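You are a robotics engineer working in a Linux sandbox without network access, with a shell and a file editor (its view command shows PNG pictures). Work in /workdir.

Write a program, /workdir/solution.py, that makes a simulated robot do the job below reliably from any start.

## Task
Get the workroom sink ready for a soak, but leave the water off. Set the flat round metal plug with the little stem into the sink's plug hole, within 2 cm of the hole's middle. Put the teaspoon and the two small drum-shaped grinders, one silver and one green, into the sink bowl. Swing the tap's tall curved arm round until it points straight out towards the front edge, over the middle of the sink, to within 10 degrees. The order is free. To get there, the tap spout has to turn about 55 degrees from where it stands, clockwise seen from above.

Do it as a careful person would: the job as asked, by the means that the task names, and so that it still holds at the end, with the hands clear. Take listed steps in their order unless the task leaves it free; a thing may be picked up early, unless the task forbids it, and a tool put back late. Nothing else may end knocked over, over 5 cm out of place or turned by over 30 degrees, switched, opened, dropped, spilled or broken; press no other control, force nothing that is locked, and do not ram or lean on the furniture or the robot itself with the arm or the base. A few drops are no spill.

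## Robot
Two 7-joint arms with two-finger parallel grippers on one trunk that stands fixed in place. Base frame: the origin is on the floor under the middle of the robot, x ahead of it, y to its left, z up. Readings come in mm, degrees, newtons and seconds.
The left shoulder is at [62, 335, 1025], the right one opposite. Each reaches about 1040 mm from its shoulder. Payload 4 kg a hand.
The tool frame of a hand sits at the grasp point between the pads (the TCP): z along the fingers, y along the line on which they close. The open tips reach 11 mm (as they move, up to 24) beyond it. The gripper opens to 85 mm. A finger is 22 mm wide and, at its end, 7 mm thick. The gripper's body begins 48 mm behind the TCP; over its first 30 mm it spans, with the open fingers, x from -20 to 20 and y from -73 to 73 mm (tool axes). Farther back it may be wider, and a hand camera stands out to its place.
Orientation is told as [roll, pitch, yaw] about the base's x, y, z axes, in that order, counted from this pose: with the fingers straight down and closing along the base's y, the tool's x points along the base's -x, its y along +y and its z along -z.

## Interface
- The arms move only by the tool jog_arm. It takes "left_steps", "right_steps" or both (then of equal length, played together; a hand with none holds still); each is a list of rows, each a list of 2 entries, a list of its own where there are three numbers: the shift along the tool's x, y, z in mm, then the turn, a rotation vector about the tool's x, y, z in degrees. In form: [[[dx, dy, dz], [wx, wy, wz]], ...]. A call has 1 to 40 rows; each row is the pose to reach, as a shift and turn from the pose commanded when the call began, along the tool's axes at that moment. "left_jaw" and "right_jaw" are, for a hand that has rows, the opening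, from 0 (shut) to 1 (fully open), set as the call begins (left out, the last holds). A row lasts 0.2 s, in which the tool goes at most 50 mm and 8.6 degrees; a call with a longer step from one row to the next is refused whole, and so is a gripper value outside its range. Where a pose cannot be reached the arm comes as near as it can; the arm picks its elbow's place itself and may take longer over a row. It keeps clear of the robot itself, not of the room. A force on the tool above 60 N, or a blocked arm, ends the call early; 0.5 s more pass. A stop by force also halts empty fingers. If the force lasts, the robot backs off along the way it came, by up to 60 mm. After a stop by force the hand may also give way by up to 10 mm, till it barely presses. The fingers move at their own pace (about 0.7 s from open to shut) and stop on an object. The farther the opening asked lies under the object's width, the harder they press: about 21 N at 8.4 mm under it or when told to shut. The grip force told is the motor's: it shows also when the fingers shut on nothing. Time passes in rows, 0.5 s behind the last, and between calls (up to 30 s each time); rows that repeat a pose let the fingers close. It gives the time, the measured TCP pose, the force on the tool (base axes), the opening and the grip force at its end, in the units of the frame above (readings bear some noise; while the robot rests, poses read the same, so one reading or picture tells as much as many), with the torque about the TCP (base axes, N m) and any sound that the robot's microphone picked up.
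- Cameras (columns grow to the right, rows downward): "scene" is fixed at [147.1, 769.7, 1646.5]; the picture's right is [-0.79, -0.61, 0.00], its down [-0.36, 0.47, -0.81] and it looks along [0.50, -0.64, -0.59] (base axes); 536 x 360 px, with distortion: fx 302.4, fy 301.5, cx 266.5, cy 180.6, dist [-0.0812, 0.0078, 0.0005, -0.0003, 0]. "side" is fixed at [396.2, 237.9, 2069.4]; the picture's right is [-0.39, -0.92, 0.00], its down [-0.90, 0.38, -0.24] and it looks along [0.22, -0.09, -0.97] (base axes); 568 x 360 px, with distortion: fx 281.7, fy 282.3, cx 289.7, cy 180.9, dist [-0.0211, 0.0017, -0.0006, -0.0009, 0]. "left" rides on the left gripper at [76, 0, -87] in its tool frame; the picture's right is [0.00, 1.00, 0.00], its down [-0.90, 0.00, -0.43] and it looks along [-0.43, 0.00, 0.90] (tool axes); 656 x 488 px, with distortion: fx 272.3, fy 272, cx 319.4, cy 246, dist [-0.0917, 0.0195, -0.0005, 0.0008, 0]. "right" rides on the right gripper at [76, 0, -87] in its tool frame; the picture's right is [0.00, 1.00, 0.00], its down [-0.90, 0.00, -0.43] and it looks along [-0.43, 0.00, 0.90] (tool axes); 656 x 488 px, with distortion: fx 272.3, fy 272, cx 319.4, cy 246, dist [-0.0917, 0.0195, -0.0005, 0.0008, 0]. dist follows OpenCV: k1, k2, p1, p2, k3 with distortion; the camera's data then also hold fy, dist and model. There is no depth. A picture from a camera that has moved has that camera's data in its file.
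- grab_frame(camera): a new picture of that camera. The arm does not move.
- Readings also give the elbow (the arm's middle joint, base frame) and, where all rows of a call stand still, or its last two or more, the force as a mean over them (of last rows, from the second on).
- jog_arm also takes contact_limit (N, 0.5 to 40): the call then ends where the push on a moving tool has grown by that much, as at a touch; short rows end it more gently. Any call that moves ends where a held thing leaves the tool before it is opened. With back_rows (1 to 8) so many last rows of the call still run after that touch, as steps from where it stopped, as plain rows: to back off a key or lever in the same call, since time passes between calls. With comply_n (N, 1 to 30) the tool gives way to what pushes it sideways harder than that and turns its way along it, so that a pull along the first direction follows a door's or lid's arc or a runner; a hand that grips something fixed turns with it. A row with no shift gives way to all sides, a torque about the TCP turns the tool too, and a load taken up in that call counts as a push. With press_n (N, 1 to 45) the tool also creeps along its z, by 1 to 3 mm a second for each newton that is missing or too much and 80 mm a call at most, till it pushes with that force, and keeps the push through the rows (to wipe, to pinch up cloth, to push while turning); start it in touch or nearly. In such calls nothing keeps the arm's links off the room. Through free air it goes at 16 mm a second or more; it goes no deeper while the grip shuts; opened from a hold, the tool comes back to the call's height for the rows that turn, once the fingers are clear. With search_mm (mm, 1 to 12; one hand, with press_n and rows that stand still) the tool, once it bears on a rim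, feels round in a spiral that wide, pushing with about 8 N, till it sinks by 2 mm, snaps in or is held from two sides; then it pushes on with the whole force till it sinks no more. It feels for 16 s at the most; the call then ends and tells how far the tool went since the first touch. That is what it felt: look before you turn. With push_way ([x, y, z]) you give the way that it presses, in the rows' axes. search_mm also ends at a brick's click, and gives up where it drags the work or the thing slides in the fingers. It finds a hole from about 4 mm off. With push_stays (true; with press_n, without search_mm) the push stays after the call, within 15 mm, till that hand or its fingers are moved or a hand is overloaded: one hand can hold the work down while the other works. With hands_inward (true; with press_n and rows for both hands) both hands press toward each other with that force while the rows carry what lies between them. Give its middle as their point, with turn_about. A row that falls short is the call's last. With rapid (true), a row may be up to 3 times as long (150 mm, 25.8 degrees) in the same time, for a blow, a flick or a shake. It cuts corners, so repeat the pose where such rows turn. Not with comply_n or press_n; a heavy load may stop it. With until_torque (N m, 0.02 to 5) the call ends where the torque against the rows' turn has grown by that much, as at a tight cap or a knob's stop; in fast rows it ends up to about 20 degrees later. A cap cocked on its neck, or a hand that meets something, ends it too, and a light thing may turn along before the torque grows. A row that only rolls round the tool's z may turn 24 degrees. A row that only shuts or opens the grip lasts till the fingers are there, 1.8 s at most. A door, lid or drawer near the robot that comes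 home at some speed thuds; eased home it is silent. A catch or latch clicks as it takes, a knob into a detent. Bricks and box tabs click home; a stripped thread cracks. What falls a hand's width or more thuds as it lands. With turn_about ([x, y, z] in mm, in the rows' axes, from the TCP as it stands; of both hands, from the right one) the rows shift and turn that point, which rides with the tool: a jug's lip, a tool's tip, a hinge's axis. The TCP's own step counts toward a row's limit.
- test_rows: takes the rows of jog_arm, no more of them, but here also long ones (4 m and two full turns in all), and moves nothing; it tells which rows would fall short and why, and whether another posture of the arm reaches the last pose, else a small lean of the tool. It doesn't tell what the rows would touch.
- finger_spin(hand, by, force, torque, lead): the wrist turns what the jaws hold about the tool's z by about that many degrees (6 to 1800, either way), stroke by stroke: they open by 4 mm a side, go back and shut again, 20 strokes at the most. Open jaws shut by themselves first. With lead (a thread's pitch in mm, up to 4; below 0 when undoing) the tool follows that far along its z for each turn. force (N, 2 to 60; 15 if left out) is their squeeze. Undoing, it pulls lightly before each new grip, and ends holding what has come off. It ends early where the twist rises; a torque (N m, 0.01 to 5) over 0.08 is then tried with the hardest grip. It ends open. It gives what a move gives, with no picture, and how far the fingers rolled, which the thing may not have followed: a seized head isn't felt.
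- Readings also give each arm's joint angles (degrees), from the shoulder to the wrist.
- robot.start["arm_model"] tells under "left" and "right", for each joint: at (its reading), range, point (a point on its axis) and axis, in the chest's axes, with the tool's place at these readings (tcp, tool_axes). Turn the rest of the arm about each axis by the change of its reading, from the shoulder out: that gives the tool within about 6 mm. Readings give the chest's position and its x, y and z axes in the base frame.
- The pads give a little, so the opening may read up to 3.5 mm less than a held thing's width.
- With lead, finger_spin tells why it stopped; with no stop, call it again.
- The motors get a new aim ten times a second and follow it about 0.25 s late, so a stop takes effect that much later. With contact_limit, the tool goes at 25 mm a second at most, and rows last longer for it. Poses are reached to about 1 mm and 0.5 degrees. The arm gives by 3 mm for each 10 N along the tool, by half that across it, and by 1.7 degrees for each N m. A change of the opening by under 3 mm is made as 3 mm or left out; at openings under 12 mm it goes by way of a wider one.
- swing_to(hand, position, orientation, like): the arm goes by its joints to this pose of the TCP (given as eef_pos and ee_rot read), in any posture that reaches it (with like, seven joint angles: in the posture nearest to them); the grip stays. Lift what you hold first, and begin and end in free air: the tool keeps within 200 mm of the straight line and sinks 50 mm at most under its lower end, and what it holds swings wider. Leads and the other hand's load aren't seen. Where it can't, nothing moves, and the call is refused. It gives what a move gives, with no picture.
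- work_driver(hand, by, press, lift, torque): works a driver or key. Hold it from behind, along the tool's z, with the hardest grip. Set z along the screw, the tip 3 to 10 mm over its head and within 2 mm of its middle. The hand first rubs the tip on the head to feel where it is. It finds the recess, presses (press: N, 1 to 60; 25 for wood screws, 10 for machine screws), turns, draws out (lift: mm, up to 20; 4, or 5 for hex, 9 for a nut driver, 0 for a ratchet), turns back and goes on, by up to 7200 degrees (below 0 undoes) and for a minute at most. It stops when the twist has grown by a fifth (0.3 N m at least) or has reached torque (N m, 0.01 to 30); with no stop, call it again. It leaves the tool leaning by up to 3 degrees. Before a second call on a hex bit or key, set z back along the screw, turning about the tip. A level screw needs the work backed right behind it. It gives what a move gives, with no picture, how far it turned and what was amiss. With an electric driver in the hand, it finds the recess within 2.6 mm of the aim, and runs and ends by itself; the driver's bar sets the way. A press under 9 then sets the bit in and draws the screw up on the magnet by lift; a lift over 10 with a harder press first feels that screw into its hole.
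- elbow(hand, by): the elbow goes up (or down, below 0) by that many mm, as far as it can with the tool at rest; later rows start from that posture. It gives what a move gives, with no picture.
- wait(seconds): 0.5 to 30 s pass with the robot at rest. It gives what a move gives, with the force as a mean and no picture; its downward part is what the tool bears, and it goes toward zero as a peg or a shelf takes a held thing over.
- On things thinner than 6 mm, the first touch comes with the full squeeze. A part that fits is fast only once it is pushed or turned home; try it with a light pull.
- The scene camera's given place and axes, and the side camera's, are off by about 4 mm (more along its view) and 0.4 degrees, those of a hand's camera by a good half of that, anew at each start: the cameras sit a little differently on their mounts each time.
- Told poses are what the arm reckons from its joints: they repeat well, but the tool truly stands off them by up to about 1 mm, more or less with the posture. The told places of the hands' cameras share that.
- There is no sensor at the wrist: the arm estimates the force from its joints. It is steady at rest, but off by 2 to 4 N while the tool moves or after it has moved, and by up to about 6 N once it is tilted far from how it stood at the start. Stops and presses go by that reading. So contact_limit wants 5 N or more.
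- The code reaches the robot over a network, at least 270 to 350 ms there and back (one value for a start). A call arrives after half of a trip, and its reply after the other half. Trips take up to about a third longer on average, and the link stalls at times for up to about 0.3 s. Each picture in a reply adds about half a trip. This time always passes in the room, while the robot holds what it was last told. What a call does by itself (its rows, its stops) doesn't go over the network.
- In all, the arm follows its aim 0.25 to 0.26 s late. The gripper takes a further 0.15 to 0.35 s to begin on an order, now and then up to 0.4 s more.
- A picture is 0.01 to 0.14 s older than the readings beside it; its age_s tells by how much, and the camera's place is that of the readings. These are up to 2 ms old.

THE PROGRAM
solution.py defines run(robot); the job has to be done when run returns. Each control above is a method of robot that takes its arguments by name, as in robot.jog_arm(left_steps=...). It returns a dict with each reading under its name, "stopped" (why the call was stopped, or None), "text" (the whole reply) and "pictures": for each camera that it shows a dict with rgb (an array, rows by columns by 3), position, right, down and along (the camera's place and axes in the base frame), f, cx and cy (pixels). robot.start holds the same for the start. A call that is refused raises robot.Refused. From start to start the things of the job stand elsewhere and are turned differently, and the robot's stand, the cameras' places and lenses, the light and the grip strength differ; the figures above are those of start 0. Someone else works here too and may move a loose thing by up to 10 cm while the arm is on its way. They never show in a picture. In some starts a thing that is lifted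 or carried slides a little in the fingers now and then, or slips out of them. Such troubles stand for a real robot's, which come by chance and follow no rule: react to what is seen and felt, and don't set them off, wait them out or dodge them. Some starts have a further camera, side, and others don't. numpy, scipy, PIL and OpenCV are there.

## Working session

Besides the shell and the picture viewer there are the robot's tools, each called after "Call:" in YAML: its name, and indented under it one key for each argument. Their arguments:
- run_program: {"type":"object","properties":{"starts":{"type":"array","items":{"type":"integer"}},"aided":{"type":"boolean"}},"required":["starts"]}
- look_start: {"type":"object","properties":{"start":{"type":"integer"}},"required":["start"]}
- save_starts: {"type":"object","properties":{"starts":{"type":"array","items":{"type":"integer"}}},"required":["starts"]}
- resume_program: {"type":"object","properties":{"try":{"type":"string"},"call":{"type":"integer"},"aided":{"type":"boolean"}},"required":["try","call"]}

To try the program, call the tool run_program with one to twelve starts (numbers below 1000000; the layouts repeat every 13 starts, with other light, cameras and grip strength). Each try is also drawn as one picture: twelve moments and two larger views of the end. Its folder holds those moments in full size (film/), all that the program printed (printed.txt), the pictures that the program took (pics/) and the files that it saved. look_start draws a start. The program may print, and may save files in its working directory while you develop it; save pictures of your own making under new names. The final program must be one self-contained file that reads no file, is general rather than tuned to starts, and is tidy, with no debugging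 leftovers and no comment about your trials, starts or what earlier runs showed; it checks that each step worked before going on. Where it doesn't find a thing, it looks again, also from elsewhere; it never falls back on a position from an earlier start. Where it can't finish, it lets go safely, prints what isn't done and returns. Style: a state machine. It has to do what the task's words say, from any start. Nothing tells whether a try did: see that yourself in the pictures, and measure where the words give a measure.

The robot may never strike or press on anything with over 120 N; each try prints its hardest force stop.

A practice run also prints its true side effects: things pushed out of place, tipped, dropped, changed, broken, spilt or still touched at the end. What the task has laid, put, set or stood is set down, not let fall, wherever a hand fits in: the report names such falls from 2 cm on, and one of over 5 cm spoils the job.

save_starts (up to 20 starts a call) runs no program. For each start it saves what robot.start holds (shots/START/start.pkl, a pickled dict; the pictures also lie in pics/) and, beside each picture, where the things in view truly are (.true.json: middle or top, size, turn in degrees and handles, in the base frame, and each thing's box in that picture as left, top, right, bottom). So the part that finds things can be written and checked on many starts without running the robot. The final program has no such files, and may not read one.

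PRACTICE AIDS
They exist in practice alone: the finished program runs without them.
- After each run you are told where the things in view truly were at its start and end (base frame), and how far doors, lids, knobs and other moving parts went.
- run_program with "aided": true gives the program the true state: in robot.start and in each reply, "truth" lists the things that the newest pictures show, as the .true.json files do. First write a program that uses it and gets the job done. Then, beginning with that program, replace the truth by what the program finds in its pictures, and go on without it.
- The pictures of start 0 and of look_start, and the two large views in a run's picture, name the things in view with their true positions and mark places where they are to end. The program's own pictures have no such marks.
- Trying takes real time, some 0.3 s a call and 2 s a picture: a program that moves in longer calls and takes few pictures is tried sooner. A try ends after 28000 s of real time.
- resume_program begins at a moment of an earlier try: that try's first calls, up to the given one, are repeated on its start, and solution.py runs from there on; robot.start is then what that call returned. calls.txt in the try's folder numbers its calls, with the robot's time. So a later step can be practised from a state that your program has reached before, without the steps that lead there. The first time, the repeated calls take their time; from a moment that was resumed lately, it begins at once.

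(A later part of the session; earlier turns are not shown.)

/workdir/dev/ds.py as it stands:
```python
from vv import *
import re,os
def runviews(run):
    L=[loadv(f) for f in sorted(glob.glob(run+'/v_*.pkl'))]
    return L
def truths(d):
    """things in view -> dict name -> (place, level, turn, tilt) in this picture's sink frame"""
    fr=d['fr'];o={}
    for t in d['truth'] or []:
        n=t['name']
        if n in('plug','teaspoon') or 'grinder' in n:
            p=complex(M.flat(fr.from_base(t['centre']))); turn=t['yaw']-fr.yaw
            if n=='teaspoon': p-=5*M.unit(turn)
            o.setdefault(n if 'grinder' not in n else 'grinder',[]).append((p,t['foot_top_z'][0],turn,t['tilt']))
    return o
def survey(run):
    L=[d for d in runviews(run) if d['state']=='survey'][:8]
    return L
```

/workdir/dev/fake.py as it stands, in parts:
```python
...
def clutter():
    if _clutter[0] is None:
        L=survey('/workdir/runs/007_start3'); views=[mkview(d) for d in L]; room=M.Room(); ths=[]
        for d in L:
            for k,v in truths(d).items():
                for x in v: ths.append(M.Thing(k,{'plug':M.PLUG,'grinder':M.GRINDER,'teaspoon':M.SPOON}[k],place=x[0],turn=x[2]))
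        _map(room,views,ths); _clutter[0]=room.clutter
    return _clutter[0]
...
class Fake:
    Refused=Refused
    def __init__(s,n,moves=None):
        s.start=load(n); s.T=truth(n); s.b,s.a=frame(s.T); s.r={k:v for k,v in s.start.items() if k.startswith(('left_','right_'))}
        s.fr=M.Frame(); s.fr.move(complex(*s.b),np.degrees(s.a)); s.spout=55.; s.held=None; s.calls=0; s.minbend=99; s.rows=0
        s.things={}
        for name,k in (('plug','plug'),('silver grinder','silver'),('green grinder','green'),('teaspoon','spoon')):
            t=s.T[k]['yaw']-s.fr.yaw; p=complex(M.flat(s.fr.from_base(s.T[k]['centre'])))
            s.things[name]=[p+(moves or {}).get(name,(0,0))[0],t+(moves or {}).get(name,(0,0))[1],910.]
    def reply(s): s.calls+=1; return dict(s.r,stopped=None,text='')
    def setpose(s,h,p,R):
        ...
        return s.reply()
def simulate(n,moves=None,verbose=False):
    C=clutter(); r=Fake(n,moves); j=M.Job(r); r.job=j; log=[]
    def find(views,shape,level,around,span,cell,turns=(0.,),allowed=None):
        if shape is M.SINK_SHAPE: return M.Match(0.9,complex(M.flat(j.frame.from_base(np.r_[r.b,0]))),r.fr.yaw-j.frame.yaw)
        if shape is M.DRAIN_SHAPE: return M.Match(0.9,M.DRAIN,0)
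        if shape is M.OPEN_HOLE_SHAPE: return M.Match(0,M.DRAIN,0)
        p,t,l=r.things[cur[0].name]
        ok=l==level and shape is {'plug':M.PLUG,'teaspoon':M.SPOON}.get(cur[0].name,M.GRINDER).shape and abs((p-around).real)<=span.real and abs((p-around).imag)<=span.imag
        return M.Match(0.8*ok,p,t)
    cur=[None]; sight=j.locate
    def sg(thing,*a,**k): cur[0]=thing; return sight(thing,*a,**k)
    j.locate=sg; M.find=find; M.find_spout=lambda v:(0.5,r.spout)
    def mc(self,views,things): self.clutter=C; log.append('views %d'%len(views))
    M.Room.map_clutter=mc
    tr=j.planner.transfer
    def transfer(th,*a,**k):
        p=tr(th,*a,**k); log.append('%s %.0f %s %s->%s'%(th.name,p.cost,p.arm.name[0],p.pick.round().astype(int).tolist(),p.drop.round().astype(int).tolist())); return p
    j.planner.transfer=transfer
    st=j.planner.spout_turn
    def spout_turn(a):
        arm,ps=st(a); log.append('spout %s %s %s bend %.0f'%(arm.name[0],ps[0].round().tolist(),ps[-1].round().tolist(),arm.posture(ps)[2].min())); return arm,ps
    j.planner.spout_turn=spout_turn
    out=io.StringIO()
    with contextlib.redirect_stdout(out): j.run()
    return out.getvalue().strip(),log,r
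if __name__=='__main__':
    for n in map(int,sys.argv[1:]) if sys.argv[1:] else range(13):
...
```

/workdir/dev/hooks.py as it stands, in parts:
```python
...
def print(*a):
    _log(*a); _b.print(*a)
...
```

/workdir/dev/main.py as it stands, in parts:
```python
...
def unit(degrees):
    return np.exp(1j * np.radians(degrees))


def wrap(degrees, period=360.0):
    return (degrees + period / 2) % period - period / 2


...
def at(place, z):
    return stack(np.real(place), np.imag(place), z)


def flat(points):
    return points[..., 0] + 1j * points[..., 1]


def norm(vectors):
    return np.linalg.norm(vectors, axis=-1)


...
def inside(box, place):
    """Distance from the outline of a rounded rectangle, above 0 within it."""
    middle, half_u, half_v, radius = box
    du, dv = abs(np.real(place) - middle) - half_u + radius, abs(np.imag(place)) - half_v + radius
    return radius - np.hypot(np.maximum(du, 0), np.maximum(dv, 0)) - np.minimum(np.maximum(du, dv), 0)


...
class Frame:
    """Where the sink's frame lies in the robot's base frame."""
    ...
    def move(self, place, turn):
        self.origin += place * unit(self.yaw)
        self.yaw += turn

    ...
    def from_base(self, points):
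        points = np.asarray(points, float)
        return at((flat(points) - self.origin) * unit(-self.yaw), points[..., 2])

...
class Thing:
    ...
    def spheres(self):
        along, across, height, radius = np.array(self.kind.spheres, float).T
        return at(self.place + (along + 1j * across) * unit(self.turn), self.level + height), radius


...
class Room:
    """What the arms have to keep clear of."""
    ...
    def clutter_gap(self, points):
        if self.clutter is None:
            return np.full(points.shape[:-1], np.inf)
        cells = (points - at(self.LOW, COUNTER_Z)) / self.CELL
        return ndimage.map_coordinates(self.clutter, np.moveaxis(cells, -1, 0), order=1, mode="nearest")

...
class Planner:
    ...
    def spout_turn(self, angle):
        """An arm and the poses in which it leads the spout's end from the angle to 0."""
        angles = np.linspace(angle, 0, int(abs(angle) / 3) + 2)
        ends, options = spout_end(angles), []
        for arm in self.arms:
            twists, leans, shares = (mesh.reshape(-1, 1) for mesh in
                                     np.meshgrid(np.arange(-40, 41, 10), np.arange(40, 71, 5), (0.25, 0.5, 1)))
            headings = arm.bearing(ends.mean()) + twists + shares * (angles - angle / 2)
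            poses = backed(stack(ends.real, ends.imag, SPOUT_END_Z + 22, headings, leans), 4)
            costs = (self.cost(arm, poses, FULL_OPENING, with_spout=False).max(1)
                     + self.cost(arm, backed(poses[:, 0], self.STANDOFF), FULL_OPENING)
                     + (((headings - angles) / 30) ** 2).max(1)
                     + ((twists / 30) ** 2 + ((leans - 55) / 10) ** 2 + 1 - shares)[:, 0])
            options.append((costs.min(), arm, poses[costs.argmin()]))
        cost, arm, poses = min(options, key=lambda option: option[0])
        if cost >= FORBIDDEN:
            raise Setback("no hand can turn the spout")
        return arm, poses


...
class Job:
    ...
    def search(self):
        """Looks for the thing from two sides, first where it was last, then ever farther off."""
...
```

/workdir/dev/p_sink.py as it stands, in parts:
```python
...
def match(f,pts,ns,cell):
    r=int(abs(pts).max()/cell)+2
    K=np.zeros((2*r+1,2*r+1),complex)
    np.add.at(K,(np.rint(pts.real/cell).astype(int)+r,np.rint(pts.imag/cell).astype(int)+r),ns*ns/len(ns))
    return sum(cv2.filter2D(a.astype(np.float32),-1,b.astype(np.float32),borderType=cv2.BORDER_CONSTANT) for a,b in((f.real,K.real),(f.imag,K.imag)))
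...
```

Call:
run_program:
  starts: [200,201,202,203,204,205,206,207,208,209,210,211]
  aided: true

```text
start 200: the program ran to its end; ended at 331 s after 128 calls; force stops 0; side effects: none; picture: runs/010_start200/film.png
truly, at the start (base frame, mm): plug middle [1034.0, 492.0, 923.0], turned -151.0 degrees; kitchen sink plug hole top [844.0, 119.0, 740.0], turned -90.0 degrees; used sticky grinder middle [575.0, 433.0, 931.0], turned -133.0 degrees; sink bowl inside top [814.0, 119.0, 740.0], turned -90.0 degrees; used sticky grinder middle [911.0, -207.0, 931.0], turned -167.0 degrees; teaspoon middle [937.0, -331.0, 917.0], turned 71.0 degrees; tap spout middle [1005.0, 56.0, 1182.0], turned to 55.0 degrees (shut 0.0, open 60.0)
truly, at the end (base frame, mm): plug middle [844.0, 120.0, 754.0], turned -133.0 degrees; kitchen sink plug hole top [844.0, 119.0, 740.0], turned -90.0 degrees; used sticky grinder middle [759.0, 21.0, 761.0], turned -176.0 degrees; sink bowl inside top [814.0, 119.0, 740.0], turned -90.0 degrees; used sticky grinder middle [762.0, 196.0, 761.0], turned -113.0 degrees; teaspoon middle [883.0, 24.0, 747.0], turned 45.0 degrees; tap spout middle [972.0, 119.0, 1182.0], turned to 0.5 degrees (shut 0.0, open 60.0)
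truly, parts that move: tap spout turns from 0 (shut) to 60 (open) degrees: 55 at the start, 0.5 to 55.8 on the way, 0.5 at the end; spray bottle trigger turns from 0 (shut) to 20 (open) degrees: -0 at the start, -0 to -0 on the way, -0 at the end; tap lever turns from 0 (shut) to 40 (open) degrees: -0 at the start, -0 to -0 on the way, -0 at the end; right sink unit sink cupboard door turns from 0 (shut) to 94 (open) degrees: 0 at the start, 0 to 0 on the way, 0 at the end; left sink unit sink cupboard door turns from 0 (shut) to 94 (open) degrees: 0 at the start, 0 to 0 on the way, 0 at the end; top sink unit drawer slides from 0 (shut) to 475 (open) mm: 0 at the start, 0 to 0 on the way, 0 at the end; second sink unit drawer slides from 0 (shut) to 475 (open) mm: 0 at the start, 0 to 0 on the way, 0 at the end; wall cupboard third door turns from 0 (shut) to 100 (open) degrees: 0 at the start, 0 to 0 on the way, 0 at the end
carry: stopped in row 1 (left hand): the held thing left the tool; the commanded pose is now the measured one
The sink is ready for a soak.

start 201: the program ran to its end; ended at 248 s after 101 calls; force stops 0; side effects: none; picture: runs/010_start201/film.png
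truly, at the start (base frame, mm): plug middle [541.0, 342.0, 923.0], turned 158.0 degrees; kitchen sink plug hole top [849.0, 57.0, 740.0], turned -88.0 degrees; used sticky grinder middle [672.0, 531.0, 931.0], turned -125.0 degrees; sink bowl inside top [819.0, 56.0, 740.0], turned -88.0 degrees; used sticky grinder middle [735.0, -404.0, 931.0], turned 95.0 degrees; teaspoon middle [548.0, -441.0, 917.0], turned 73.0 degrees; tap spout middle [1011.0, -3.0, 1182.0], turned to 55.0 degrees (shut 0.0, open 60.0)
truly, at the end (base frame, mm): plug middle [849.0, 56.0, 754.0], turned 163.0 degrees; kitchen sink plug hole top [849.0, 57.0, 740.0], turned -88.0 degrees; used sticky grinder middle [815.0, -68.0, 761.0], turned 154.0 degrees; sink bowl inside top [819.0, 56.0, 740.0], turned -88.0 degrees; used sticky grinder middle [744.0, 4.0, 761.0], turned 128.0 degrees; teaspoon middle [768.0, 135.0, 747.0], turned 57.0 degrees; tap spout middle [976.0, 59.0, 1182.0], turned to 1.0 degrees (shut 0.0, open 60.0); granite mortar middle [668.0, 652.0, 946.0], turned 92.0 degrees
truly, parts that move: tap spout turns from 0 (shut) to 60 (open) degrees: 55 at the start, 1 to 55.2 on the way, 1 at the end; spray bottle trigger turns from 0 (shut) to 20 (open) degrees: -0 at the start, -0 to -0 on the way, -0 at the end; tap lever turns from 0 (shut) to 40 (open) degrees: -0 at the start, -0 to -0 on the way, -0 at the end; right sink unit sink cupboard door turns from 0 (shut) to 94 (open) degrees: 0 at the start, 0 to 0 on the way, 0 at the end; top sink unit drawer slides from 0 (shut) to 475 (open) mm: 0 at the start, 0 to 0 on the way, 0 at the end; second sink unit drawer slides from 0 (shut) to 475 (open) mm: 0 at the start, 0 to 0 on the way, 0 at the end; left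 sink unit sink cupboard door turns from 0 (shut) to 94 (open) degrees: 0 at the start, 0 to 0 on the way, 0 at the end; wall cupboard fourth door turns from 0 (shut) to 100 (open) degrees: 0 at the start, 0 to 0 on the way, 0 at the end
The sink is ready for a soak.

start 202: the program ran to its end; ended at 297 s after 118 calls; force stops 0; side effects: none; picture: runs/010_start202/film.png
truly, at the start (base frame, mm): plug middle [995.0, -242.0, 923.0], turned -66.0 degrees; kitchen sink plug hole top [611.0, -605.0, 740.0], turned -139.0 degrees; used sticky grinder middle [715.0, -117.0, 931.0], turned 138.0 degrees; sink bowl inside top [591.0, -583.0, 740.0], turned -139.0 degrees; used sticky grinder middle [336.0, -936.0, 931.0], turned -168.0 degrees; teaspoon middle [141.0, -671.0, 917.0], turned -3.0 degrees; tap spout middle [669.0, -768.0, 1182.0], turned to 55.0 degrees (shut 0.0, open 60.0)
truly, at the end (base frame, mm): plug middle [613.0, -606.0, 754.0], turned -79.0 degrees; kitchen sink plug hole top [611.0, -605.0, 740.0], turned -139.0 degrees; used sticky grinder middle [683.0, -497.0, 761.0], turned 109.0 degrees; sink bowl inside top [591.0, -583.0, 740.0], turned -139.0 degrees; used sticky grinder middle [748.0, -572.0, 761.0], turned -151.0 degrees; teaspoon middle [566.0, -701.0, 747.0], turned -16.0 degrees; tap spout middle [694.0, -701.0, 1182.0], turned to 0.4 degrees (shut 0.0, open 60.0)
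truly, parts that move: tap spout turns from 0 (shut) to 60 (open) degrees: 55 at the start, 0.4 to 55 on the way, 0.4 at the end; spray bottle trigger turns from 0 (shut) to 20 (open) degrees: -0 at the start, -0 to -0 on the way, -0 at the end; tap lever turns from 0 (shut) to 40 (open) degrees: -0 at the start, -0 to -0 on the way, -0 at the end; left sink unit sink cupboard door turns from 0 (shut) to 94 (open) degrees: 0 at the start, 0 to 0 on the way, 0 at the end; top sink unit drawer slides from 0 (shut) to 475 (open) mm: 0 at the start, 0 to 0 on the way, 0 at the end; wall cupboard third door turns from 0 (shut) to 100 (open) degrees: 0 at the start, 0 to 0 on the way, 0 at the end
grasp: stopped in row 4 (right hand): the held thing left the tool; the commanded pose is now the measured one
The sink is ready for a soak.

start 203: the program ran to its end; ended at 254 s after 102 calls; force stops 0; side effects: none; picture: runs/010_start203/film.png
truly, at the start (base frame, mm): plug middle [277.0, 919.0, 923.0], turned -17.0 degrees; kitchen sink plug hole top [659.0, 633.0, 740.0], turned -47.0 degrees; used sticky grinder middle [174.0, 763.0, 931.0], turned -6.0 degrees; sink bowl inside top [637.0, 613.0, 740.0], turned -47.0 degrees; used sticky grinder middle [870.0, 410.0, 931.0], turned 136.0 degrees; teaspoon middle [783.0, 279.0, 917.0], turned 33.0 degrees; tap spout middle [819.0, 697.0, 1182.0], turned to 55.0 degrees (shut 0.0, open 60.0)
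truly, at the end (base frame, mm): plug middle [661.0, 631.0, 754.0], turned -61.0 degrees; kitchen sink plug hole top [659.0, 633.0, 740.0], turned -47.0 degrees; used sticky grinder middle [686.0, 484.0, 761.0], turned -67.0 degrees; sink bowl inside top [637.0, 613.0, 740.0], turned -47.0 degrees; used sticky grinder middle [795.0, 585.0, 761.0], turned 128.0 degrees; teaspoon middle [588.0, 733.0, 747.0], turned 59.0 degrees; tap spout middle [753.0, 718.0, 1182.0], turned to 2.4 degrees (shut 0.0, open 60.0)
truly, parts that move: tap spout turns from 0 (shut) to 60 (open) degrees: 55 at the start, 2.4 to 56.4 on the way, 2.4 at the end; spray bottle trigger turns from 0 (shut) to 20 (open) degrees: -0 at the start, -0 to -0 on the way, -0 at the end; tap lever turns from 0 (shut) to 40 (open) degrees: -0 at the start, -0 to -0 on the way, -0 at the end; right sink unit sink cupboard door turns from 0 (shut) to 94 (open) degrees: 0 at the start, 0 to 0 on the way, 0 at the end; top sink unit drawer slides from 0 (shut) to 475 (open) mm: 0 at the start, 0 to 0 on the way, 0 at the end; wall cupboard third door turns from 0 (shut) to 100 (open) degrees: 0 at the start, 0 to 0 on the way, 0 at the end
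The sink is ready for a soak.

start 204: the program ran to its end; ended at 277 s after 102 calls; force stops 0; side effects: none; picture: runs/010_start204/film.png
truly, at the start (base frame, mm): plug middle [752.0, 562.0, 923.0], turned -151.0 degrees; kitchen sink plug hole top [879.0, 116.0, 740.0], turned -83.0 degrees; used sticky grinder middle [548.0, 389.0, 931.0], turned 72.0 degrees; sink bowl inside top [849.0, 113.0, 740.0], turned -83.0 degrees; used sticky grinder middle [791.0, -440.0, 931.0], turned 78.0 degrees; teaspoon middle [643.0, -392.0, 917.0], turned -56.0 degrees; tap spout middle [1046.0, 71.0, 1182.0], turned to 55.0 degrees (shut 0.0, open 60.0)
truly, at the end (base frame, mm): plug middle [879.0, 116.0, 755.0], turned 165.0 degrees; kitchen sink plug hole top [879.0, 116.0, 740.0], turned -83.0 degrees; used sticky grinder middle [783.0, 206.0, 761.0], turned 55.0 degrees; sink bowl inside top [849.0, 113.0, 740.0], turned -83.0 degrees; used sticky grinder middle [808.0, 9.0, 761.0], turned 121.0 degrees; teaspoon middle [936.0, -4.0, 747.0], turned 19.0 degrees; tap spout middle [1006.0, 128.0, 1182.0], turned to 2.1 degrees (shut 0.0, open 60.0); granite mortar middle [646.0, 693.0, 946.0], turned 97.0 degrees
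truly, parts that move: tap spout turns from 0 (shut) to 60 (open) degrees: 55 at the start, 2 to 55.5 on the way, 2.1 at the end; tap lever turns from 0 (shut) to 40 (open) degrees: -0 at the start, -0 to -0 on the way, -0 at the end; left sink unit sink cupboard door turns from 0 (shut) to 94 (open) degrees: 0 at the start, 0 to 0 on the way, 0 at the end; top sink unit drawer slides from 0 (shut) to 475 (open) mm: 0 at the start, 0 to 0 on the way, 0 at the end; second sink unit drawer slides from 0 (shut) to 475 (open) mm: 0 at the start, 0 to 0 on the way, 0 at the end; right sink unit sink cupboard door turns from 0 (shut) to 94 (open) degrees: 0 at the start, 0 to 0 on the way, 0 at the end
The sink is ready for a soak.

start 205: the program ran to its end; ended at 250 s after 98 calls; force stops 0; side effects: none; picture: runs/010_start205/film.png
truly, at the start (base frame, mm): plug middle [945.0, 346.0, 923.0], turned 104.0 degrees; kitchen sink plug hole top [830.0, 35.0, 740.0], turned -87.0 degrees; used sticky grinder middle [599.0, 345.0, 931.0], turned -33.0 degrees; sink bowl inside top [800.0, 34.0, 740.0], turned -87.0 degrees; used sticky grinder middle [936.0, -324.0, 931.0], turned 75.0 degrees; teaspoon middle [576.0, -360.0, 917.0], turned 4.0 degrees; tap spout middle [993.0, -21.0, 1182.0], turned to 55.0 degrees (shut 0.0, open 60.0); granite mortar middle [635.0, 626.0, 946.0], turned 93.0 degrees
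truly, at the end (base frame, mm): plug middle [825.0, 33.0, 753.0], turned 54.0 degrees; kitchen sink plug hole top [830.0, 35.0, 740.0], turned -87.0 degrees; used sticky grinder middle [736.0, 130.0, 761.0], turned -50.0 degrees; sink bowl inside top [800.0, 34.0, 740.0], turned -87.0 degrees; used sticky grinder middle [891.0, -62.0, 761.0], turned 72.0 degrees; teaspoon middle [740.0, -70.0, 747.0], turned 1.0 degrees; tap spout middle [957.0, 42.0, 1182.0], turned to -0.0 degrees (shut 0.0, open 60.0); granite mortar middle [635.0, 626.0, 946.0], turned 93.0 degrees
truly, parts that move: tap spout turns from 0 (shut) to 60 (open) degrees: 55 at the start, -0 to 55.6 on the way, -0 at the end; spray bottle trigger turns from 0 (shut) to 20 (open) degrees: -0 at the start, -0 to -0 on the way, -0 at the end; tap lever turns from 0 (shut) to 40 (open) degrees: -0 at the start, -0 to -0 on the way, -0 at the end; left sink unit sink cupboard door turns from 0 (shut) to 94 (open) degrees: 0 at the start, 0 to 0 on the way, 0 at the end; top sink unit drawer slides from 0 (shut) to 475 (open) mm: 0 at the start, 0 to 0 on the way, 0 at the end; right sink unit sink cupboard door turns from 0 (shut) to 94 (open) degrees: 0 at the start, 0 to 0 on the way, 0 at the end; wall cupboard fourth door turns from 0 (shut) to 100 (open) degrees: 0 at the start, 0 to 0 on the way, 0 at the end; wall cupboard third door turns from 0 (shut) to 100 (open) degrees: 0 at the start, 0 to 0 on the way, 0 at the end
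The sink is ready for a soak.

start 206: the program ran to its end; ended at 251 s after 97 calls; force stops 0; side effects: none; picture: runs/010_start206/film.png
truly, at the start (base frame, mm): plug middle [1001.0, 167.0, 923.0], turned -49.0 degrees; kitchen sink plug hole top [825.0, -210.0, 740.0], turned -97.0 degrees; used sticky grinder middle [652.0, 139.0, 931.0], turned -171.0 degrees; sink bowl inside top [796.0, -206.0, 740.0], turned -97.0 degrees; used sticky grinder middle [668.0, -545.0, 931.0], turned -128.0 degrees; teaspoon middle [514.0, -725.0, 917.0], turned 74.0 degrees; tap spout middle [977.0, -292.0, 1182.0], turned to 55.0 degrees (shut 0.0, open 60.0); granite mortar middle [731.0, 405.0, 946.0], turned 83.0 degrees
truly, at the end (base frame, mm): plug middle [823.0, -208.0, 754.0], turned -94.0 degrees; kitchen sink plug hole top [825.0, -210.0, 740.0], turned -97.0 degrees; used sticky grinder middle [752.0, -98.0, 761.0], turned 170.0 degrees; sink bowl inside top [796.0, -206.0, 740.0], turned -97.0 degrees; used sticky grinder middle [729.0, -297.0, 761.0], turned -105.0 degrees; teaspoon middle [855.0, -316.0, 747.0], turned -154.0 degrees; tap spout middle [952.0, -224.0, 1182.0], turned to -0.6 degrees (shut 0.0, open 60.0)
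truly, parts that move: tap spout turns from 0 (shut) to 60 (open) degrees: 55 at the start, -0.6 to 55 on the way, -0.6 at the end; spray bottle trigger turns from 0 (shut) to 20 (open) degrees: -0 at the start, -0 to -0 on the way, -0 at the end; tap lever turns from 0 (shut) to 40 (open) degrees: -0 at the start, -0 to -0 on the way, -0 at the end; left sink unit sink cupboard door turns from 0 (shut) to 94 (open) degrees: 0 at the start, 0 to 0 on the way, 0 at the end; top sink unit drawer slides from 0 (shut) to 475 (open) mm: 0 at the start, 0 to 0 on the way, 0 at the end; right sink unit sink cupboard door turns from 0 (shut) to 94 (open) degrees: 0 at the start, 0 to 0 on the way, 0 at the end; second sink unit drawer slides from 0 (shut) to 475 (open) mm: 0 at the start, 0 to 0 on the way, 0 at the end; wall cupboard third door turns from 0 (shut) to 100 (open) degrees: 0 at the start, 0 to 0 on the way, 0 at the end
The sink is ready for a soak.

start 207: the program ran to its end; ended at 345 s after 137 calls; force stops 0; side effects: none; picture: runs/010_start207/film.png
truly, at the start (base frame, mm): plug middle [916.0, 493.0, 923.0], turned 148.0 degrees; kitchen sink plug hole top [809.0, 189.0, 740.0], turned -93.0 degrees; used sticky grinder middle [553.0, 638.0, 931.0], turned -128.0 degrees; sink bowl inside top [779.0, 191.0, 740.0], turned -93.0 degrees; used sticky grinder middle [818.0, -340.0, 931.0], turned -17.0 degrees; teaspoon middle [655.0, -228.0, 917.0], turned -22.0 degrees; tap spout middle [965.0, 116.0, 1182.0], turned to 55.0 degrees (shut 0.0, open 60.0)
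truly, at the end (base frame, mm): plug middle [810.0, 194.0, 753.0], turned 102.0 degrees; kitchen sink plug hole top [809.0, 189.0, 740.0], turned -93.0 degrees; used sticky grinder middle [719.0, 99.0, 761.0], turned 172.0 degrees; sink bowl inside top [779.0, 191.0, 740.0], turned -93.0 degrees; used sticky grinder middle [846.0, 94.0, 761.0], turned 23.0 degrees; teaspoon middle [832.0, 319.0, 747.0], turned 17.0 degrees; tap spout middle [936.0, 184.0, 1182.0], turned to -1.7 degrees (shut 0.0, open 60.0)
truly, parts that move: tap spout turns from 0 (shut) to 60 (open) degrees: 55 at the start, -1.7 to 55 on the way, -1.7 at the end; spray bottle trigger turns from 0 (shut) to 20 (open) degrees: -0 at the start, -0 to -0 on the way, -0 at the end; tap lever turns from 0 (shut) to 40 (open) degrees: -0 at the start, -0 to -0 on the way, -0 at the end; right sink unit sink cupboard door turns from 0 (shut) to 94 (open) degrees: 0 at the start, 0 to 0 on the way, 0 at the end; top sink unit drawer slides from 0 (shut) to 475 (open) mm: 0 at the start, 0 to 0 on the way, 0 at the end; second sink unit drawer slides from 0 (shut) to 475 (open) mm: 0 at the start, 0 to 0 on the way, 0 at the end; wall cupboard third door turns from 0 (shut) to 100 (open) degrees: 0 at the start, 0 to 0 on the way, 0 at the end
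grasp: stopped in row 4 (left hand): the held thing left the tool; the commanded pose is now the measured one
carry: stopped in row 9 (right hand): the held thing left the tool; the commanded pose is now the measured one
The sink is ready for a soak.

start 208: the program ran to its end; ended at 250 s after 98 calls; force stops 0; side effects: none; picture: runs/010_start208/film.png
truly, at the start (base frame, mm): plug middle [633.0, 401.0, 923.0], turned 149.0 degrees; kitchen sink plug hole top [872.0, 36.0, 740.0], turned -88.0 degrees; used sticky grinder middle [560.0, 537.0, 931.0], turned 71.0 degrees; sink bowl inside top [842.0, 35.0, 740.0], turned -88.0 degrees; used sticky grinder middle [921.0, -316.0, 931.0], turned -172.0 degrees; teaspoon middle [715.0, -418.0, 917.0], turned 173.0 degrees; tap spout middle [1034.0, -23.0, 1182.0], turned to 55.0 degrees (shut 0.0, open 60.0)
truly, at the end (base frame, mm): plug middle [872.0, 33.0, 754.0], turned 148.0 degrees; kitchen sink plug hole top [872.0, 36.0, 740.0], turned -88.0 degrees; used sticky grinder middle [784.0, 130.0, 761.0], turned 33.0 degrees; sink bowl inside top [842.0, 35.0, 740.0], turned -88.0 degrees; used sticky grinder middle [840.0, -92.0, 761.0], turned 164.0 degrees; teaspoon middle [762.0, -21.0, 747.0], turned -97.0 degrees; tap spout middle [999.0, 39.0, 1182.0], turned to 0.5 degrees (shut 0.0, open 60.0); granite mortar middle [686.0, 630.0, 946.0], turned 92.0 degrees
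truly, parts that move: tap spout turns from 0 (shut) to 60 (open) degrees: 55 at the start, 0.5 to 55.6 on the way, 0.5 at the end; spray bottle trigger turns from 0 (shut) to 20 (open) degrees: -0 at the start, -0 to -0 on the way, -0 at the end; tap lever turns from 0 (shut) to 40 (open) degrees: -0 at the start, -0 to -0 on the way, -0 at the end; left sink unit sink cupboard door turns from 0 (shut) to 94 (open) degrees: 0 at the start, 0 to 0 on the way, 0 at the end; top sink unit drawer slides from 0 (shut) to 475 (open) mm: 0 at the start, 0 to 0 on the way, 0 at the end; right sink unit sink cupboard door turns from 0 (shut) to 94 (open) degrees: 0 at the start, 0 to 0 on the way, 0 at the end; second sink unit drawer slides from 0 (shut) to 475 (open) mm: 0 at the start, 0 to 0 on the way, 0 at the end; wall cupboard fourth door turns from 0 (shut) to 100 (open) degrees: 0 at the start, 0 to 0 on the way, 0 at the end
The sink is ready for a soak.

start 209: the program ran to its end; ended at 240 s after 95 calls; force stops 0; side effects: none; picture: runs/010_start209/film.png
truly, at the start (base frame, mm): plug middle [915.0, 375.0, 923.0], turned -45.0 degrees; kitchen sink plug hole top [867.0, -111.0, 740.0], turned -94.0 degrees; used sticky grinder middle [590.0, 503.0, 931.0], turned 80.0 degrees; sink bowl inside top [837.0, -109.0, 740.0], turned -94.0 degrees; used sticky grinder middle [621.0, -402.0, 931.0], turned 56.0 degrees; teaspoon middle [717.0, -548.0, 917.0], turned -32.0 degrees; tap spout middle [1022.0, -187.0, 1182.0], turned to 55.0 degrees (shut 0.0, open 60.0)
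truly, at the end (base frame, mm): plug middle [864.0, -111.0, 754.0], turned -96.0 degrees; kitchen sink plug hole top [867.0, -111.0, 740.0], turned -94.0 degrees; used sticky grinder middle [787.0, -5.0, 761.0], turned 37.0 degrees; sink bowl inside top [837.0, -109.0, 740.0], turned -94.0 degrees; used sticky grinder middle [774.0, -204.0, 761.0], turned 73.0 degrees; teaspoon middle [902.0, -216.0, 747.0], turned 22.0 degrees; tap spout middle [994.0, -121.0, 1182.0], turned to -0.0 degrees (shut 0.0, open 60.0)
truly, parts that move: tap spout turns from 0 (shut) to 60 (open) degrees: 55 at the start, -0 to 55 on the way, -0 at the end; spray bottle trigger turns from 0 (shut) to 20 (open) degrees: -0 at the start, -0 to -0 on the way, -0 at the end; tap lever turns from 0 (shut) to 40 (open) degrees: -0 at the start, -0 to -0 on the way, -0 at the end; sink unit cupboard door turns from 0 (shut) to 94 (open) degrees: 0 at the start, 0 to 0 on the way, 0 at the end; left sink unit sink cupboard door turns from 0 (shut) to 94 (open) degrees: 0 at the start, 0 to 0 on the way, 0 at the end; right sink unit sink cupboard door turns from 0 (shut) to 94 (open) degrees: 0 at the start, 0 to 0 on the way, 0 at the end; top sink unit drawer slides from 0 (shut) to 475 (open) mm: 0 at the start, 0 to 0 on the way, 0 at the end; second sink unit drawer slides from 0 (shut) to 475 (open) mm: 0 at the start, 0 to 0 on the way, 0 at the end
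The sink is ready for a soak.

start 210: the program ran to its end; ended at 242 s after 95 calls; force stops 0; side effects: none; picture: runs/010_start210/film.png
truly, at the start (base frame, mm): plug middle [176.0, 1037.0, 923.0], turned 143.0 degrees; kitchen sink plug hole top [532.0, 669.0, 740.0], turned -45.0 degrees; used sticky grinder middle [288.0, 870.0, 931.0], turned 142.0 degrees; sink bowl inside top [510.0, 647.0, 740.0], turned -45.0 degrees; used sticky grinder middle [832.0, 379.0, 931.0], turned -31.0 degrees; teaspoon middle [688.0, 344.0, 917.0], turned -57.0 degrees; tap spout middle [690.0, 737.0, 1182.0], turned to 55.0 degrees (shut 0.0, open 60.0)
truly, at the end (base frame, mm): plug middle [534.0, 671.0, 754.0], turned 73.0 degrees; kitchen sink plug hole top [532.0, 669.0, 740.0], turned -45.0 degrees; used sticky grinder middle [635.0, 594.0, 761.0], turned 100.0 degrees; sink bowl inside top [510.0, 647.0, 740.0], turned -45.0 degrees; used sticky grinder middle [477.0, 786.0, 761.0], turned 53.0 degrees; teaspoon middle [546.0, 539.0, 747.0], turned -18.0 degrees; tap spout middle [623.0, 757.0, 1182.0], turned to 1.2 degrees (shut 0.0, open 60.0)
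truly, parts that move: tap spout turns from 0 (shut) to 60 (open) degrees: 55 at the start, 1.2 to 56.2 on the way, 1.2 at the end; spray bottle trigger turns from 0 (shut) to 20 (open) degrees: -0 at the start, -0 to -0 on the way, -0 at the end; tap lever turns from 0 (shut) to 40 (open) degrees: -0 at the start, -0 to -0 on the way, -0 at the end; top sink unit drawer slides from 0 (shut) to 475 (open) mm: 0 at the start, 0 to 0 on the way, 0 at the end; second sink unit drawer slides from 0 (shut) to 475 (open) mm: 0 at the start, 0 to 0 on the way, 0 at the end; right sink unit sink cupboard door turns from 0 (shut) to 94 (open) degrees: 0 at the start, 0 to 0 on the way, 0 at the end; wall cupboard third door turns from 0 (shut) to 100 (open) degrees: 0 at the start, 0 to 0 on the way, 0 at the end
The sink is ready for a soak.

start 211: the program ran to its end; ended at 247 s after 99 calls; force stops 0; side effects: none; picture: runs/010_start211/film.png
truly, at the start (base frame, mm): plug middle [986.0, 247.0, 923.0], turned -128.0 degrees; kitchen sink plug hole top [861.0, -81.0, 740.0], turned -91.0 degrees; used sticky grinder middle [703.0, 318.0, 931.0], turned -32.0 degrees; sink bowl inside top [831.0, -81.0, 740.0], turned -91.0 degrees; used sticky grinder middle [839.0, -487.0, 931.0], turned 0.0 degrees; teaspoon middle [736.0, -413.0, 917.0], turned -117.0 degrees; tap spout middle [1021.0, -146.0, 1182.0], turned to 55.0 degrees (shut 0.0, open 60.0)
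truly, at the end (base frame, mm): plug middle [856.0, -77.0, 753.0], turned -170.0 degrees; kitchen sink plug hole top [861.0, -81.0, 740.0], turned -91.0 degrees; used sticky grinder middle [772.0, 23.0, 761.0], turned -55.0 degrees; sink bowl inside top [831.0, -81.0, 740.0], turned -91.0 degrees; used sticky grinder middle [925.0, -179.0, 761.0], turned 44.0 degrees; teaspoon middle [774.0, -178.0, 747.0], turned 172.0 degrees; tap spout middle [989.0, -81.0, 1182.0], turned to -0.9 degrees (shut 0.0, open 60.0); granite mortar middle [702.0, 521.0, 946.0], turned 89.0 degrees
truly, parts that move: tap spout turns from 0 (shut) to 60 (open) degrees: 55 at the start, -0.9 to 55 on the way, -0.9 at the end; spray bottle trigger turns from 0 (shut) to 20 (open) degrees: -0 at the start, -0 to -0 on the way, -0 at the end; tap lever turns from 0 (shut) to 40 (open) degrees: -0 at the start, -0 to -0 on the way, -0 at the end; top sink unit drawer slides from 0 (shut) to 475 (open) mm: 0 at the start, 0 to 0 on the way, 0 at the end; wall cupboard third door turns from 0 (shut) to 100 (open) degrees: 0 at the start, 0 to 0 on the way, 0 at the end
The sink is ready for a soak.
```

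```bash
cd /workdir/dev && cat > stats.py <<'EOF'
import sys,glob,re,collections,numpy as np
sc=collections.defaultdict(list); ev=[]
for pre in sys.argv[1:]:
  for d in sorted(glob.glob('/workdir/runs/%s*'%pre)):
    import os
    f=d+'/log.txt' if os.path.exists(d+'/log.txt') else d+'/printed.txt'
    st='';th='';name=d.split('/')[-1].replace('start','')
    for l in open(f):
        if l.startswith('> '):
            p=l[2:].strip().split(' ',1); st=p[0]; th=p[1] if len(p)>1 else ''
            if st in('search',): ev.append((name,'search',th))
        m=re.match(r"\s+find \['(\w+)'\] n (\d+) z ([\d.]+) score (\S+) at (\S+) off (\S+)",l)
        if m and st!='search':
            if st=='find_sink' and m[1]=='SINK_SHAPE' and abs(complex(m[5]))>200: sc[st,'rough',name].append(float(m[4])); continue
            sc[st,m[1]].append((float(m[4]),name))
            if st=='approach' and abs(complex(m[6]))>12: ev.append((name,'moved',th,m[6],m[4]))
        m=re.match(r"\s+spout \((\S+), (\S+)\)",l)
        if m: sc['spout','end' if abs(float(m[2]))<20 else 'start'].append((round(float(m[1]),2),name))
        m=re.match(r"\s+plan (.*) cost (\S+)",l)
        if m and float(m[2])>40: ev.append((name,'cost',l.strip()[:110]))
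        if 'TEXT' in l: ev.append((name,st,l.strip()[:150]))
        if 'STOP' in l and 'changed by as much' not in l: ev.append((name,st,th,re.search(r'pose \[[^]]*\]',l)[0],l.split('STOP')[1][:70].strip()))
        if not l.startswith((' ','>')) and 'ready for' not in l and 'left the tool' not in l: ev.append((name,l.strip()))
rough=[(max(v),k[2]) for k,v in sc.items() if len(k)==3]; print('rough',sorted(rough)[:3])
for k,v in sorted(sc.items()):
    if len(k)==2: print(k,len(v),sorted(v,reverse=k[1]=='OPEN_HOLE_SHAPE')[:3])
for e in ev: print(*e)
EOF
python3 stats.py 009 010
```

```text
rough [(0.75, '010_210'), (0.76, '009_106'), (0.79, '010_202')]
('approach', 'GRINDER') 43 [(0.37, '010_202'), (0.41, '010_203'), (0.41, '010_207')]
('approach', 'PLUG') 22 [(0.27, '010_203'), (0.46, '009_104'), (0.59, '009_109')]
('approach', 'SPOON') 18 [(0.42, '010_201'), (0.46, '009_103'), (0.5, '009_104')]
('check_plug', 'OPEN_HOLE_SHAPE') 18 [(0.49, '009_102'), (0.46, '010_202'), (0.43, '010_205')]
('check_plug', 'PLUG') 18 [(0.5, '009_103'), (0.51, '009_104'), (0.53, '009_109')]
('find_sink', 'DRAIN_SHAPE') 18 [(0.72, '009_102'), (0.72, '010_206'), (0.73, '009_103')]
('find_sink', 'SINK_SHAPE') 18 [(0.57, '009_109'), (0.59, '009_106'), (0.61, '010_210')]
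('set_down', 'GRINDER') 36 [(0.37, '009_106'), (0.49, '010_208'), (0.5, '009_104')]
('set_down', 'OPEN_HOLE_SHAPE') 18 [(0.45, '010_205'), (0.44, '010_207'), (0.44, '010_200')]
('set_down', 'PLUG') 20 [(0.55, '009_103'), (0.56, '009_109'), (0.59, '009_104')]
('set_down', 'SPOON') 18 [(0.37, '010_202'), (0.37, '010_204'), (0.38, '010_210')]
('spout', 'end') 18 [(0.34, '010_205'), (0.41, '009_103'), (0.41, '009_104')]
('spout', 'start') 18 [(0.42, '010_205'), (0.48, '010_201'), (0.49, '009_104')]
('survey', 'GRINDER') 36 [(0.37, '010_209'), (0.39, '010_210'), (0.41, '009_106')]
('survey', 'PLUG') 18 [(0.4, '009_103'), (0.44, '010_205'), (0.46, '010_207')]
('survey', 'SPOON') 18 [(0.37, '010_207'), (0.38, '009_103'), (0.47, '009_106')]
009_104 moved plug (0.1+60.9j) 0.46
009_104 carry silver grinder pose [-210.9, 361.9, 999.0, 2.4, 19.8] stopped in row 10 (left hand): the held thing left the tool; the comm
009_104 search silver grinder
009_109 cost plan plug cost 48.2 left [212.0, 375.0, 941.0, -1.0, 60.0] [55.0, 354.0, 941.0, 50.0, 60.0] 910.0 cpu 0.5
009_109 cost plan teaspoon cost 80.7 right [111.0, -449.0, 937.0, 25.0, 40.0] [62.0, -103.0, 767.0, 23.0, 40.0] 740.0 cpu 1
010_200 cost plan plug cost 48.9 left [212.0, 375.0, 941.0, -1.0, 60.0] [55.0, 354.0, 941.0, 50.0, 60.0] 910.0 cpu 0.5
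010_200 carry silver grinder pose [-238.7, 312.0, 981.4, 11.0, 16.3] stopped in row 1 (left hand): the held thing left the tool; the comma
010_200 search silver grinder
010_200 cost plan teaspoon cost 70.7 right [117.0, -454.0, 937.0, 25.0, 40.0] [62.0, -103.0, 767.0, 23.0, 40.0] 740.0 cpu 1
010_202 grasp silver grinder pose [-269.6, 399.5, 979.6, 66.9, 16.3] stopped in row 4 (right hand): the held thing left the tool; the comm
010_202 search silver grinder
010_202 moved silver grinder (-1.5-73j) 0.37
010_203 moved plug (-93.5-0.5j) 0.27
010_203 search plug
010_207 grasp silver grinder pose [-254.3, 431.8, 978.6, 35.8, 16.0] stopped in row 4 (left hand): the held thing left the tool; the comma
010_207 search silver grinder
010_207 carry green grinder pose [62.5, -399.0, 1000.1, -28.5, 44.1] stopped in row 9 (right hand): the held thing left the tool; the comm
010_207 search green grinder
010_211 moved green grinder (22.6-86.7j) 0.68
```

View /workdir/runs/010_start207/film.png

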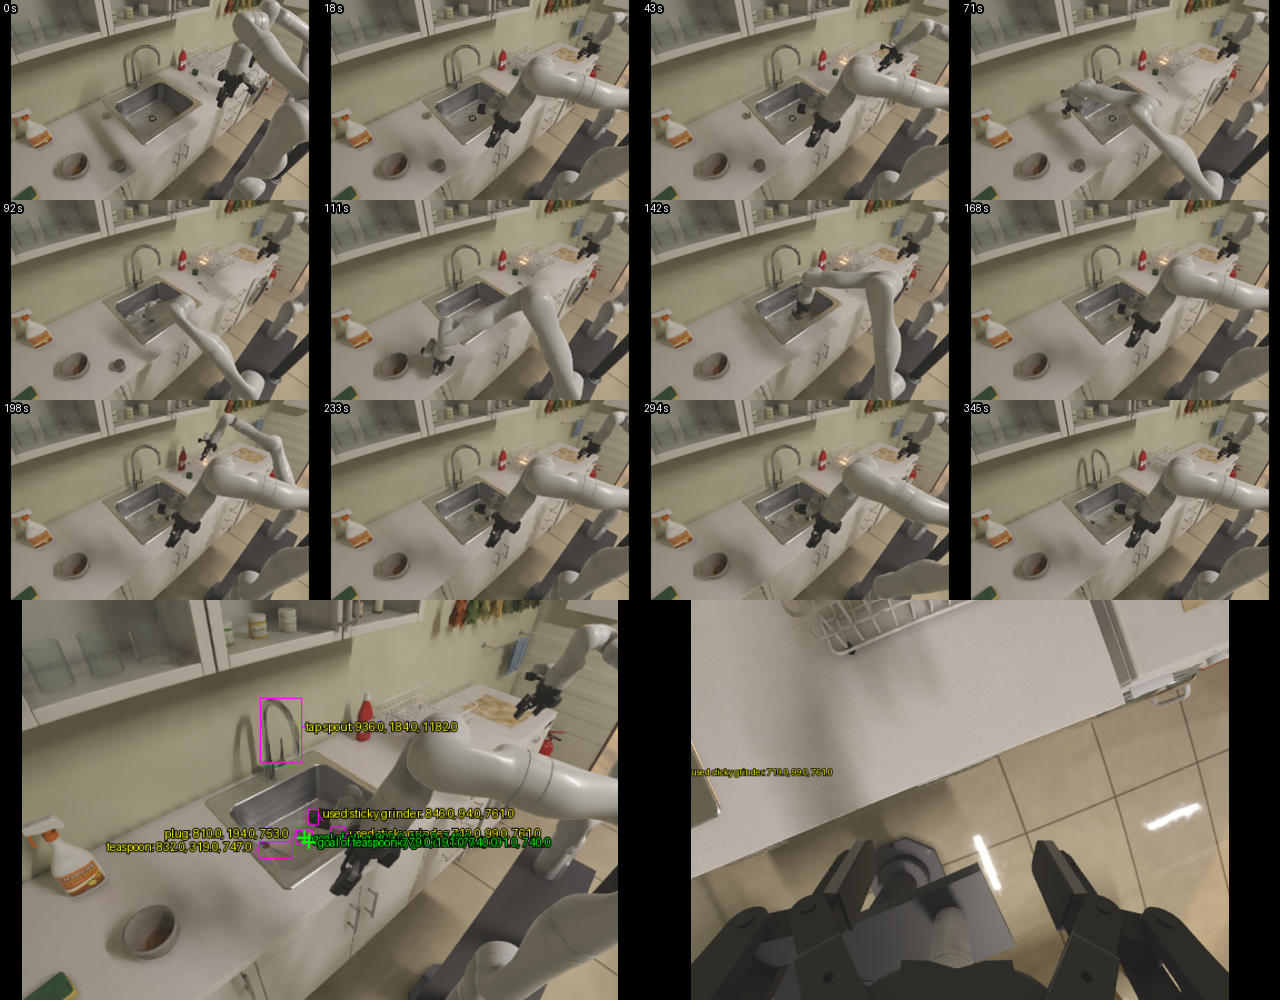

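```bash
cd /workdir/dev && python3 - <<'EOF'
from fake import *
for n in range(13):
    r=Fake(n); print(n,np.round(r.fr.origin),round(r.fr.yaw),'robot in sink frame',np.round(M.flat(r.fr.from_base([0,0,0]))),{k[:3]:(int(v[0].real),int(v[0].imag)) for k,v in r.things.items()}, round(M.wrap(r.things['teaspoon'][1],180)))
EOF
cat > rand.py <<'EOF'
from fake import *
import fake,sys
def layout(seed,wide):
    g=np.random.default_rng(seed); n=int(g.integers(13)); r=Fake(n); room=M.Room(); room.clutter=clutter()
    arms=[r.fr.from_base([62,s*335,1025]) for s in(1,-1)]
    places={}; moves={}
    for name,side in (('plug',1),('silver grinder',1),('green grinder',-1),('teaspoon',-1)):
        while True:
            p=complex(g.uniform(-280,225 if name=='plug' or wide else 130),side*g.uniform(295,600 if wide else 550)); t=g.uniform(0,360)
            th=M.Thing(name,{'plug':M.PLUG,'teaspoon':M.SPOON}.get(name,M.GRINDER),place=p,turn=t); pts,rad=th.spheres()
            if (M.inside(M.PLATE,M.flat(pts))+rad>0).any() or (room.clutter_gap(pts)-rad<25).any() or (pts[:,0]-rad<M.FRONT_U).any(): continue
            if any(abs(p-q)<95 for q in places.values()): continue
            if min(M.norm(a-M.at(p,920.)) for a in arms)>1000: continue
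            break
        places[name]=p; moves[name]=(p-r.things[name][0],t-r.things[name][1])
    return n,moves,places
if __name__=='__main__':
    a,b,wide=map(int,sys.argv[1:4])
    for seed in range(a,b):
        n,moves,places=layout(seed,wide); out,log,r=simulate(n,moves)
        costs=[float(re.search(r' (\d+) [lr] ',l)[1]) for l in log if '->' in l]
        bad='ready' not in out or len(out)>40 or max(costs)>100
        if bad:
            print(seed,'layout',n,'calls',r.calls,out[:200].replace('\n',' | '),{k[:3]:(int(v.real),int(v.imag)) for k,v in places.items()})
            print('    '+'\n    '.join([l for l,c in zip([l for l in log if '->' in l],costs) if c>45][:3]),flush=True)
    print('done',a,b)
EOF
(python3 rand.py 0 40 0 > /tmp/r0.txt 2>&1 &) ; python3 rand.py 40 80 0 > /tmp/r1.txt 2>&1; sleep 20; cat /tmp/r0.txt /tmp/r1.txt
```

```text
0 (842+35j) 2 robot in sink frame (-843-6j) {'plu': (-196, 372), 'sil': (-264, 511), 'gre': (67, -353), 'tea': (-142, -448)} -9
1 (837-109j) -4 robot in sink frame (-843+48j) {'plu': (42, 488), 'sil': (-290, 592), 'gre': (-194, -307), 'tea': (-87, -446)} -28
2 (510+647j) 45 robot in sink frame (-818-97j) {'plu': (39, 511), 'sil': (0, 314), 'gre': (38, -417), 'tea': (-88, -340)} 78
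3 (831-81j) 0 robot in sink frame (-832+74j) {'plu': (152, 329), 'sil': (-131, 397), 'gre': (12, -405), 'tea': (-92, -332)} 63
4 (805-53j) -5 robot in sink frame (-806-23j) {'plu': (28, 530), 'sil': (-238, 473), 'gre': (-24, -491), 'tea': (-235, -483)} -24
5 (814+119j) 0 robot in sink frame (-814-116j) {'plu': (221, 372), 'sil': (-237, 315), 'gre': (95, -326), 'tea': (121, -450)} 71
6 (819+56j) 1 robot in sink frame (-820-35j) {'plu': (-270, 293), 'sil': (-134, 478), 'gre': (-95, -457), 'tea': (-283, -489)} 72
7 (591-583j) -49 robot in sink frame (-828-58j) {'plu': (11, 528), 'sil': (-267, 401), 'gre': (96, -424), 'tea': (-231, -395)} 46
8 (637+613j) 43 robot in sink frame (-884-10j) {'plu': (-52, 469), 'sil': (-234, 426), 'gre': (30, -307), 'tea': (-122, -343)} -10
9 (849+113j) 7 robot in sink frame (-856-15j) {'plu': (-44, 457), 'sil': (-267, 308), 'gre': (-121, -542), 'tea': (-262, -478)} -63
10 (800+34j) 3 robot in sink frame (-801+3j) {'plu': (159, 304), 'sil': (-186, 320), 'gre': (119, -363), 'tea': (-242, -383)} 1
11 (796-206j) -7 robot in sink frame (-815+110j) {'plu': (159, 394), 'sil': (-184, 325), 'gre': (-86, -351), 'tea': (-218, -548)} 81
12 (779+190j) -3 robot in sink frame (-767-233j) {'plu': (119, 310), 'sil': (-250, 433), 'gre': (68, -528), 'tea': (-101, -424)} -19
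done 0 40
done 40 80
```

```bash
cd /workdir/dev && python3 - <<'EOF'
s=open('fake.py').read()
s=s.replace("def __init__(s,n,moves=None):","def __init__(s,n,moves=None,stand=None):")
s=s.replace("    def reply(s):","""        if stand:
            pos,yaw=stand; s.fr=M.Frame(); s.fr.move(-pos*M.unit(yaw),yaw); s.b=np.array([s.fr.origin.real,s.fr.origin.imag])
    def reply(s):""")
s=s.replace("def simulate(n,moves=None,verbose=False):\n    C=clutter(); r=Fake(n,moves)","def simulate(n,moves=None,stand=None):\n    C=clutter(); r=Fake(n,moves,stand)")
open('fake.py','w').write(s)
s=open('rand.py').read()
s=s.replace("n=int(g.integers(13)); r=Fake(n);","n=0; stand=(complex(g.uniform(-890,-760),g.uniform(-240,240)),g.choice([0,0,0,45,-45])+g.uniform(-8,8))\n    if abs(stand[1])>20: stand=(complex(stand[0].real,stand[0].imag/2),stand[1])\n    r=Fake(n,None,stand);")
s=s.replace("return n,moves,places","return stand,moves,places").replace("simulate(n,moves)","simulate(0,moves,n)").replace("'layout',n,","'stand',np.round(n[0]),round(n[1]),")
open('rand.py','w').write(s)
EOF
(python3 rand.py 100 160 1 > /tmp/r0.txt 2>&1 &) ; python3 rand.py 160 220 1 > /tmp/r1.txt 2>&1; sleep 30; cat /tmp/r0.txt /tmp/r1.txt | cut -c1-330
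```

```text
132 stand (-871+146j) 6 calls 107 The sink is ready for a soak. {'plu': (142, 481), 'sil': (195, 590), 'gre': (103, -357), 'tea': (-165, -539)}
    silver grinder 123 l [196, 591, 935, 27, 64]->[21, 480, 935, 21, 64]
done 100 160
168 stand (-855-221j) 5 calls 113 The sink is ready for a soak. {'plu': (24, 401), 'sil': (-208, 361), 'gre': (-260, -585), 'tea': (81, -448)}
    teaspoon 908 r [74, -456, 933, 47, 60]->[-111, -359, 933, -4, 60]
195 stand (-886-200j) -3 calls 147 turn spout: no hand can turn the spout | turn spout: no hand can turn the spout | turn spout: no hand can turn the spout | turn spout: no hand can turn the spout | turn spout: no hand can turn the spout | turn  {'plu': (26, 347), 'sil': (47, 472), 'gre': (18, -478), 'tea': (43, -347)}
    teaspoon 56 r [37, -355, 936, 47, 44]->[-189, -356, 936, -25, 44]
214 stand (-878-38j) 6 calls 131 turn spout: no hand can turn the spout | turn spout: no hand can turn the spout | turn spout: no hand can turn the spout | turn spout: no hand can turn the spout | turn spout: no hand can turn the spout | turn  {'plu': (-269, 433), 'sil': (118, 360), 'gre': (58, -465), 'tea': (-217, -393)}
    
done 160 220
```

```bash
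cd /workdir/dev && sed -i 's/np.arange(40, 71, 5), (0.25, 0.5, 1)/np.arange(40, 86, 5), (0.25, 0.5, 1)/' main.py && python3 rand.py 195 196 1; python3 rand.py 214 215 1; python3 - <<'EOF'
from rand import *
for seed in (195,214):
    n,moves,places=layout(seed,1); out,log,r=simulate(0,moves,n); print([l for l in log if l.startswith('spout')])
EOF
ls ../shots | wc -l; du -sh ../shots ../runs; df -h /workdir | tail -1
```

```text
done 195 196
done 214 215
['spout r [123.0, -158.0, 1127.0, 41.0, 85.0] [41.0, -1.0, 1127.0, 13.0, 85.0] bend 11']
['spout r [123.0, -158.0, 1127.0, 31.0, 85.0] [41.0, -0.0, 1127.0, 4.0, 85.0] bend 13']
20
87M	../shots
2.0G	../runs
/dev/vda        252G  3.4G   78G   5% /
```

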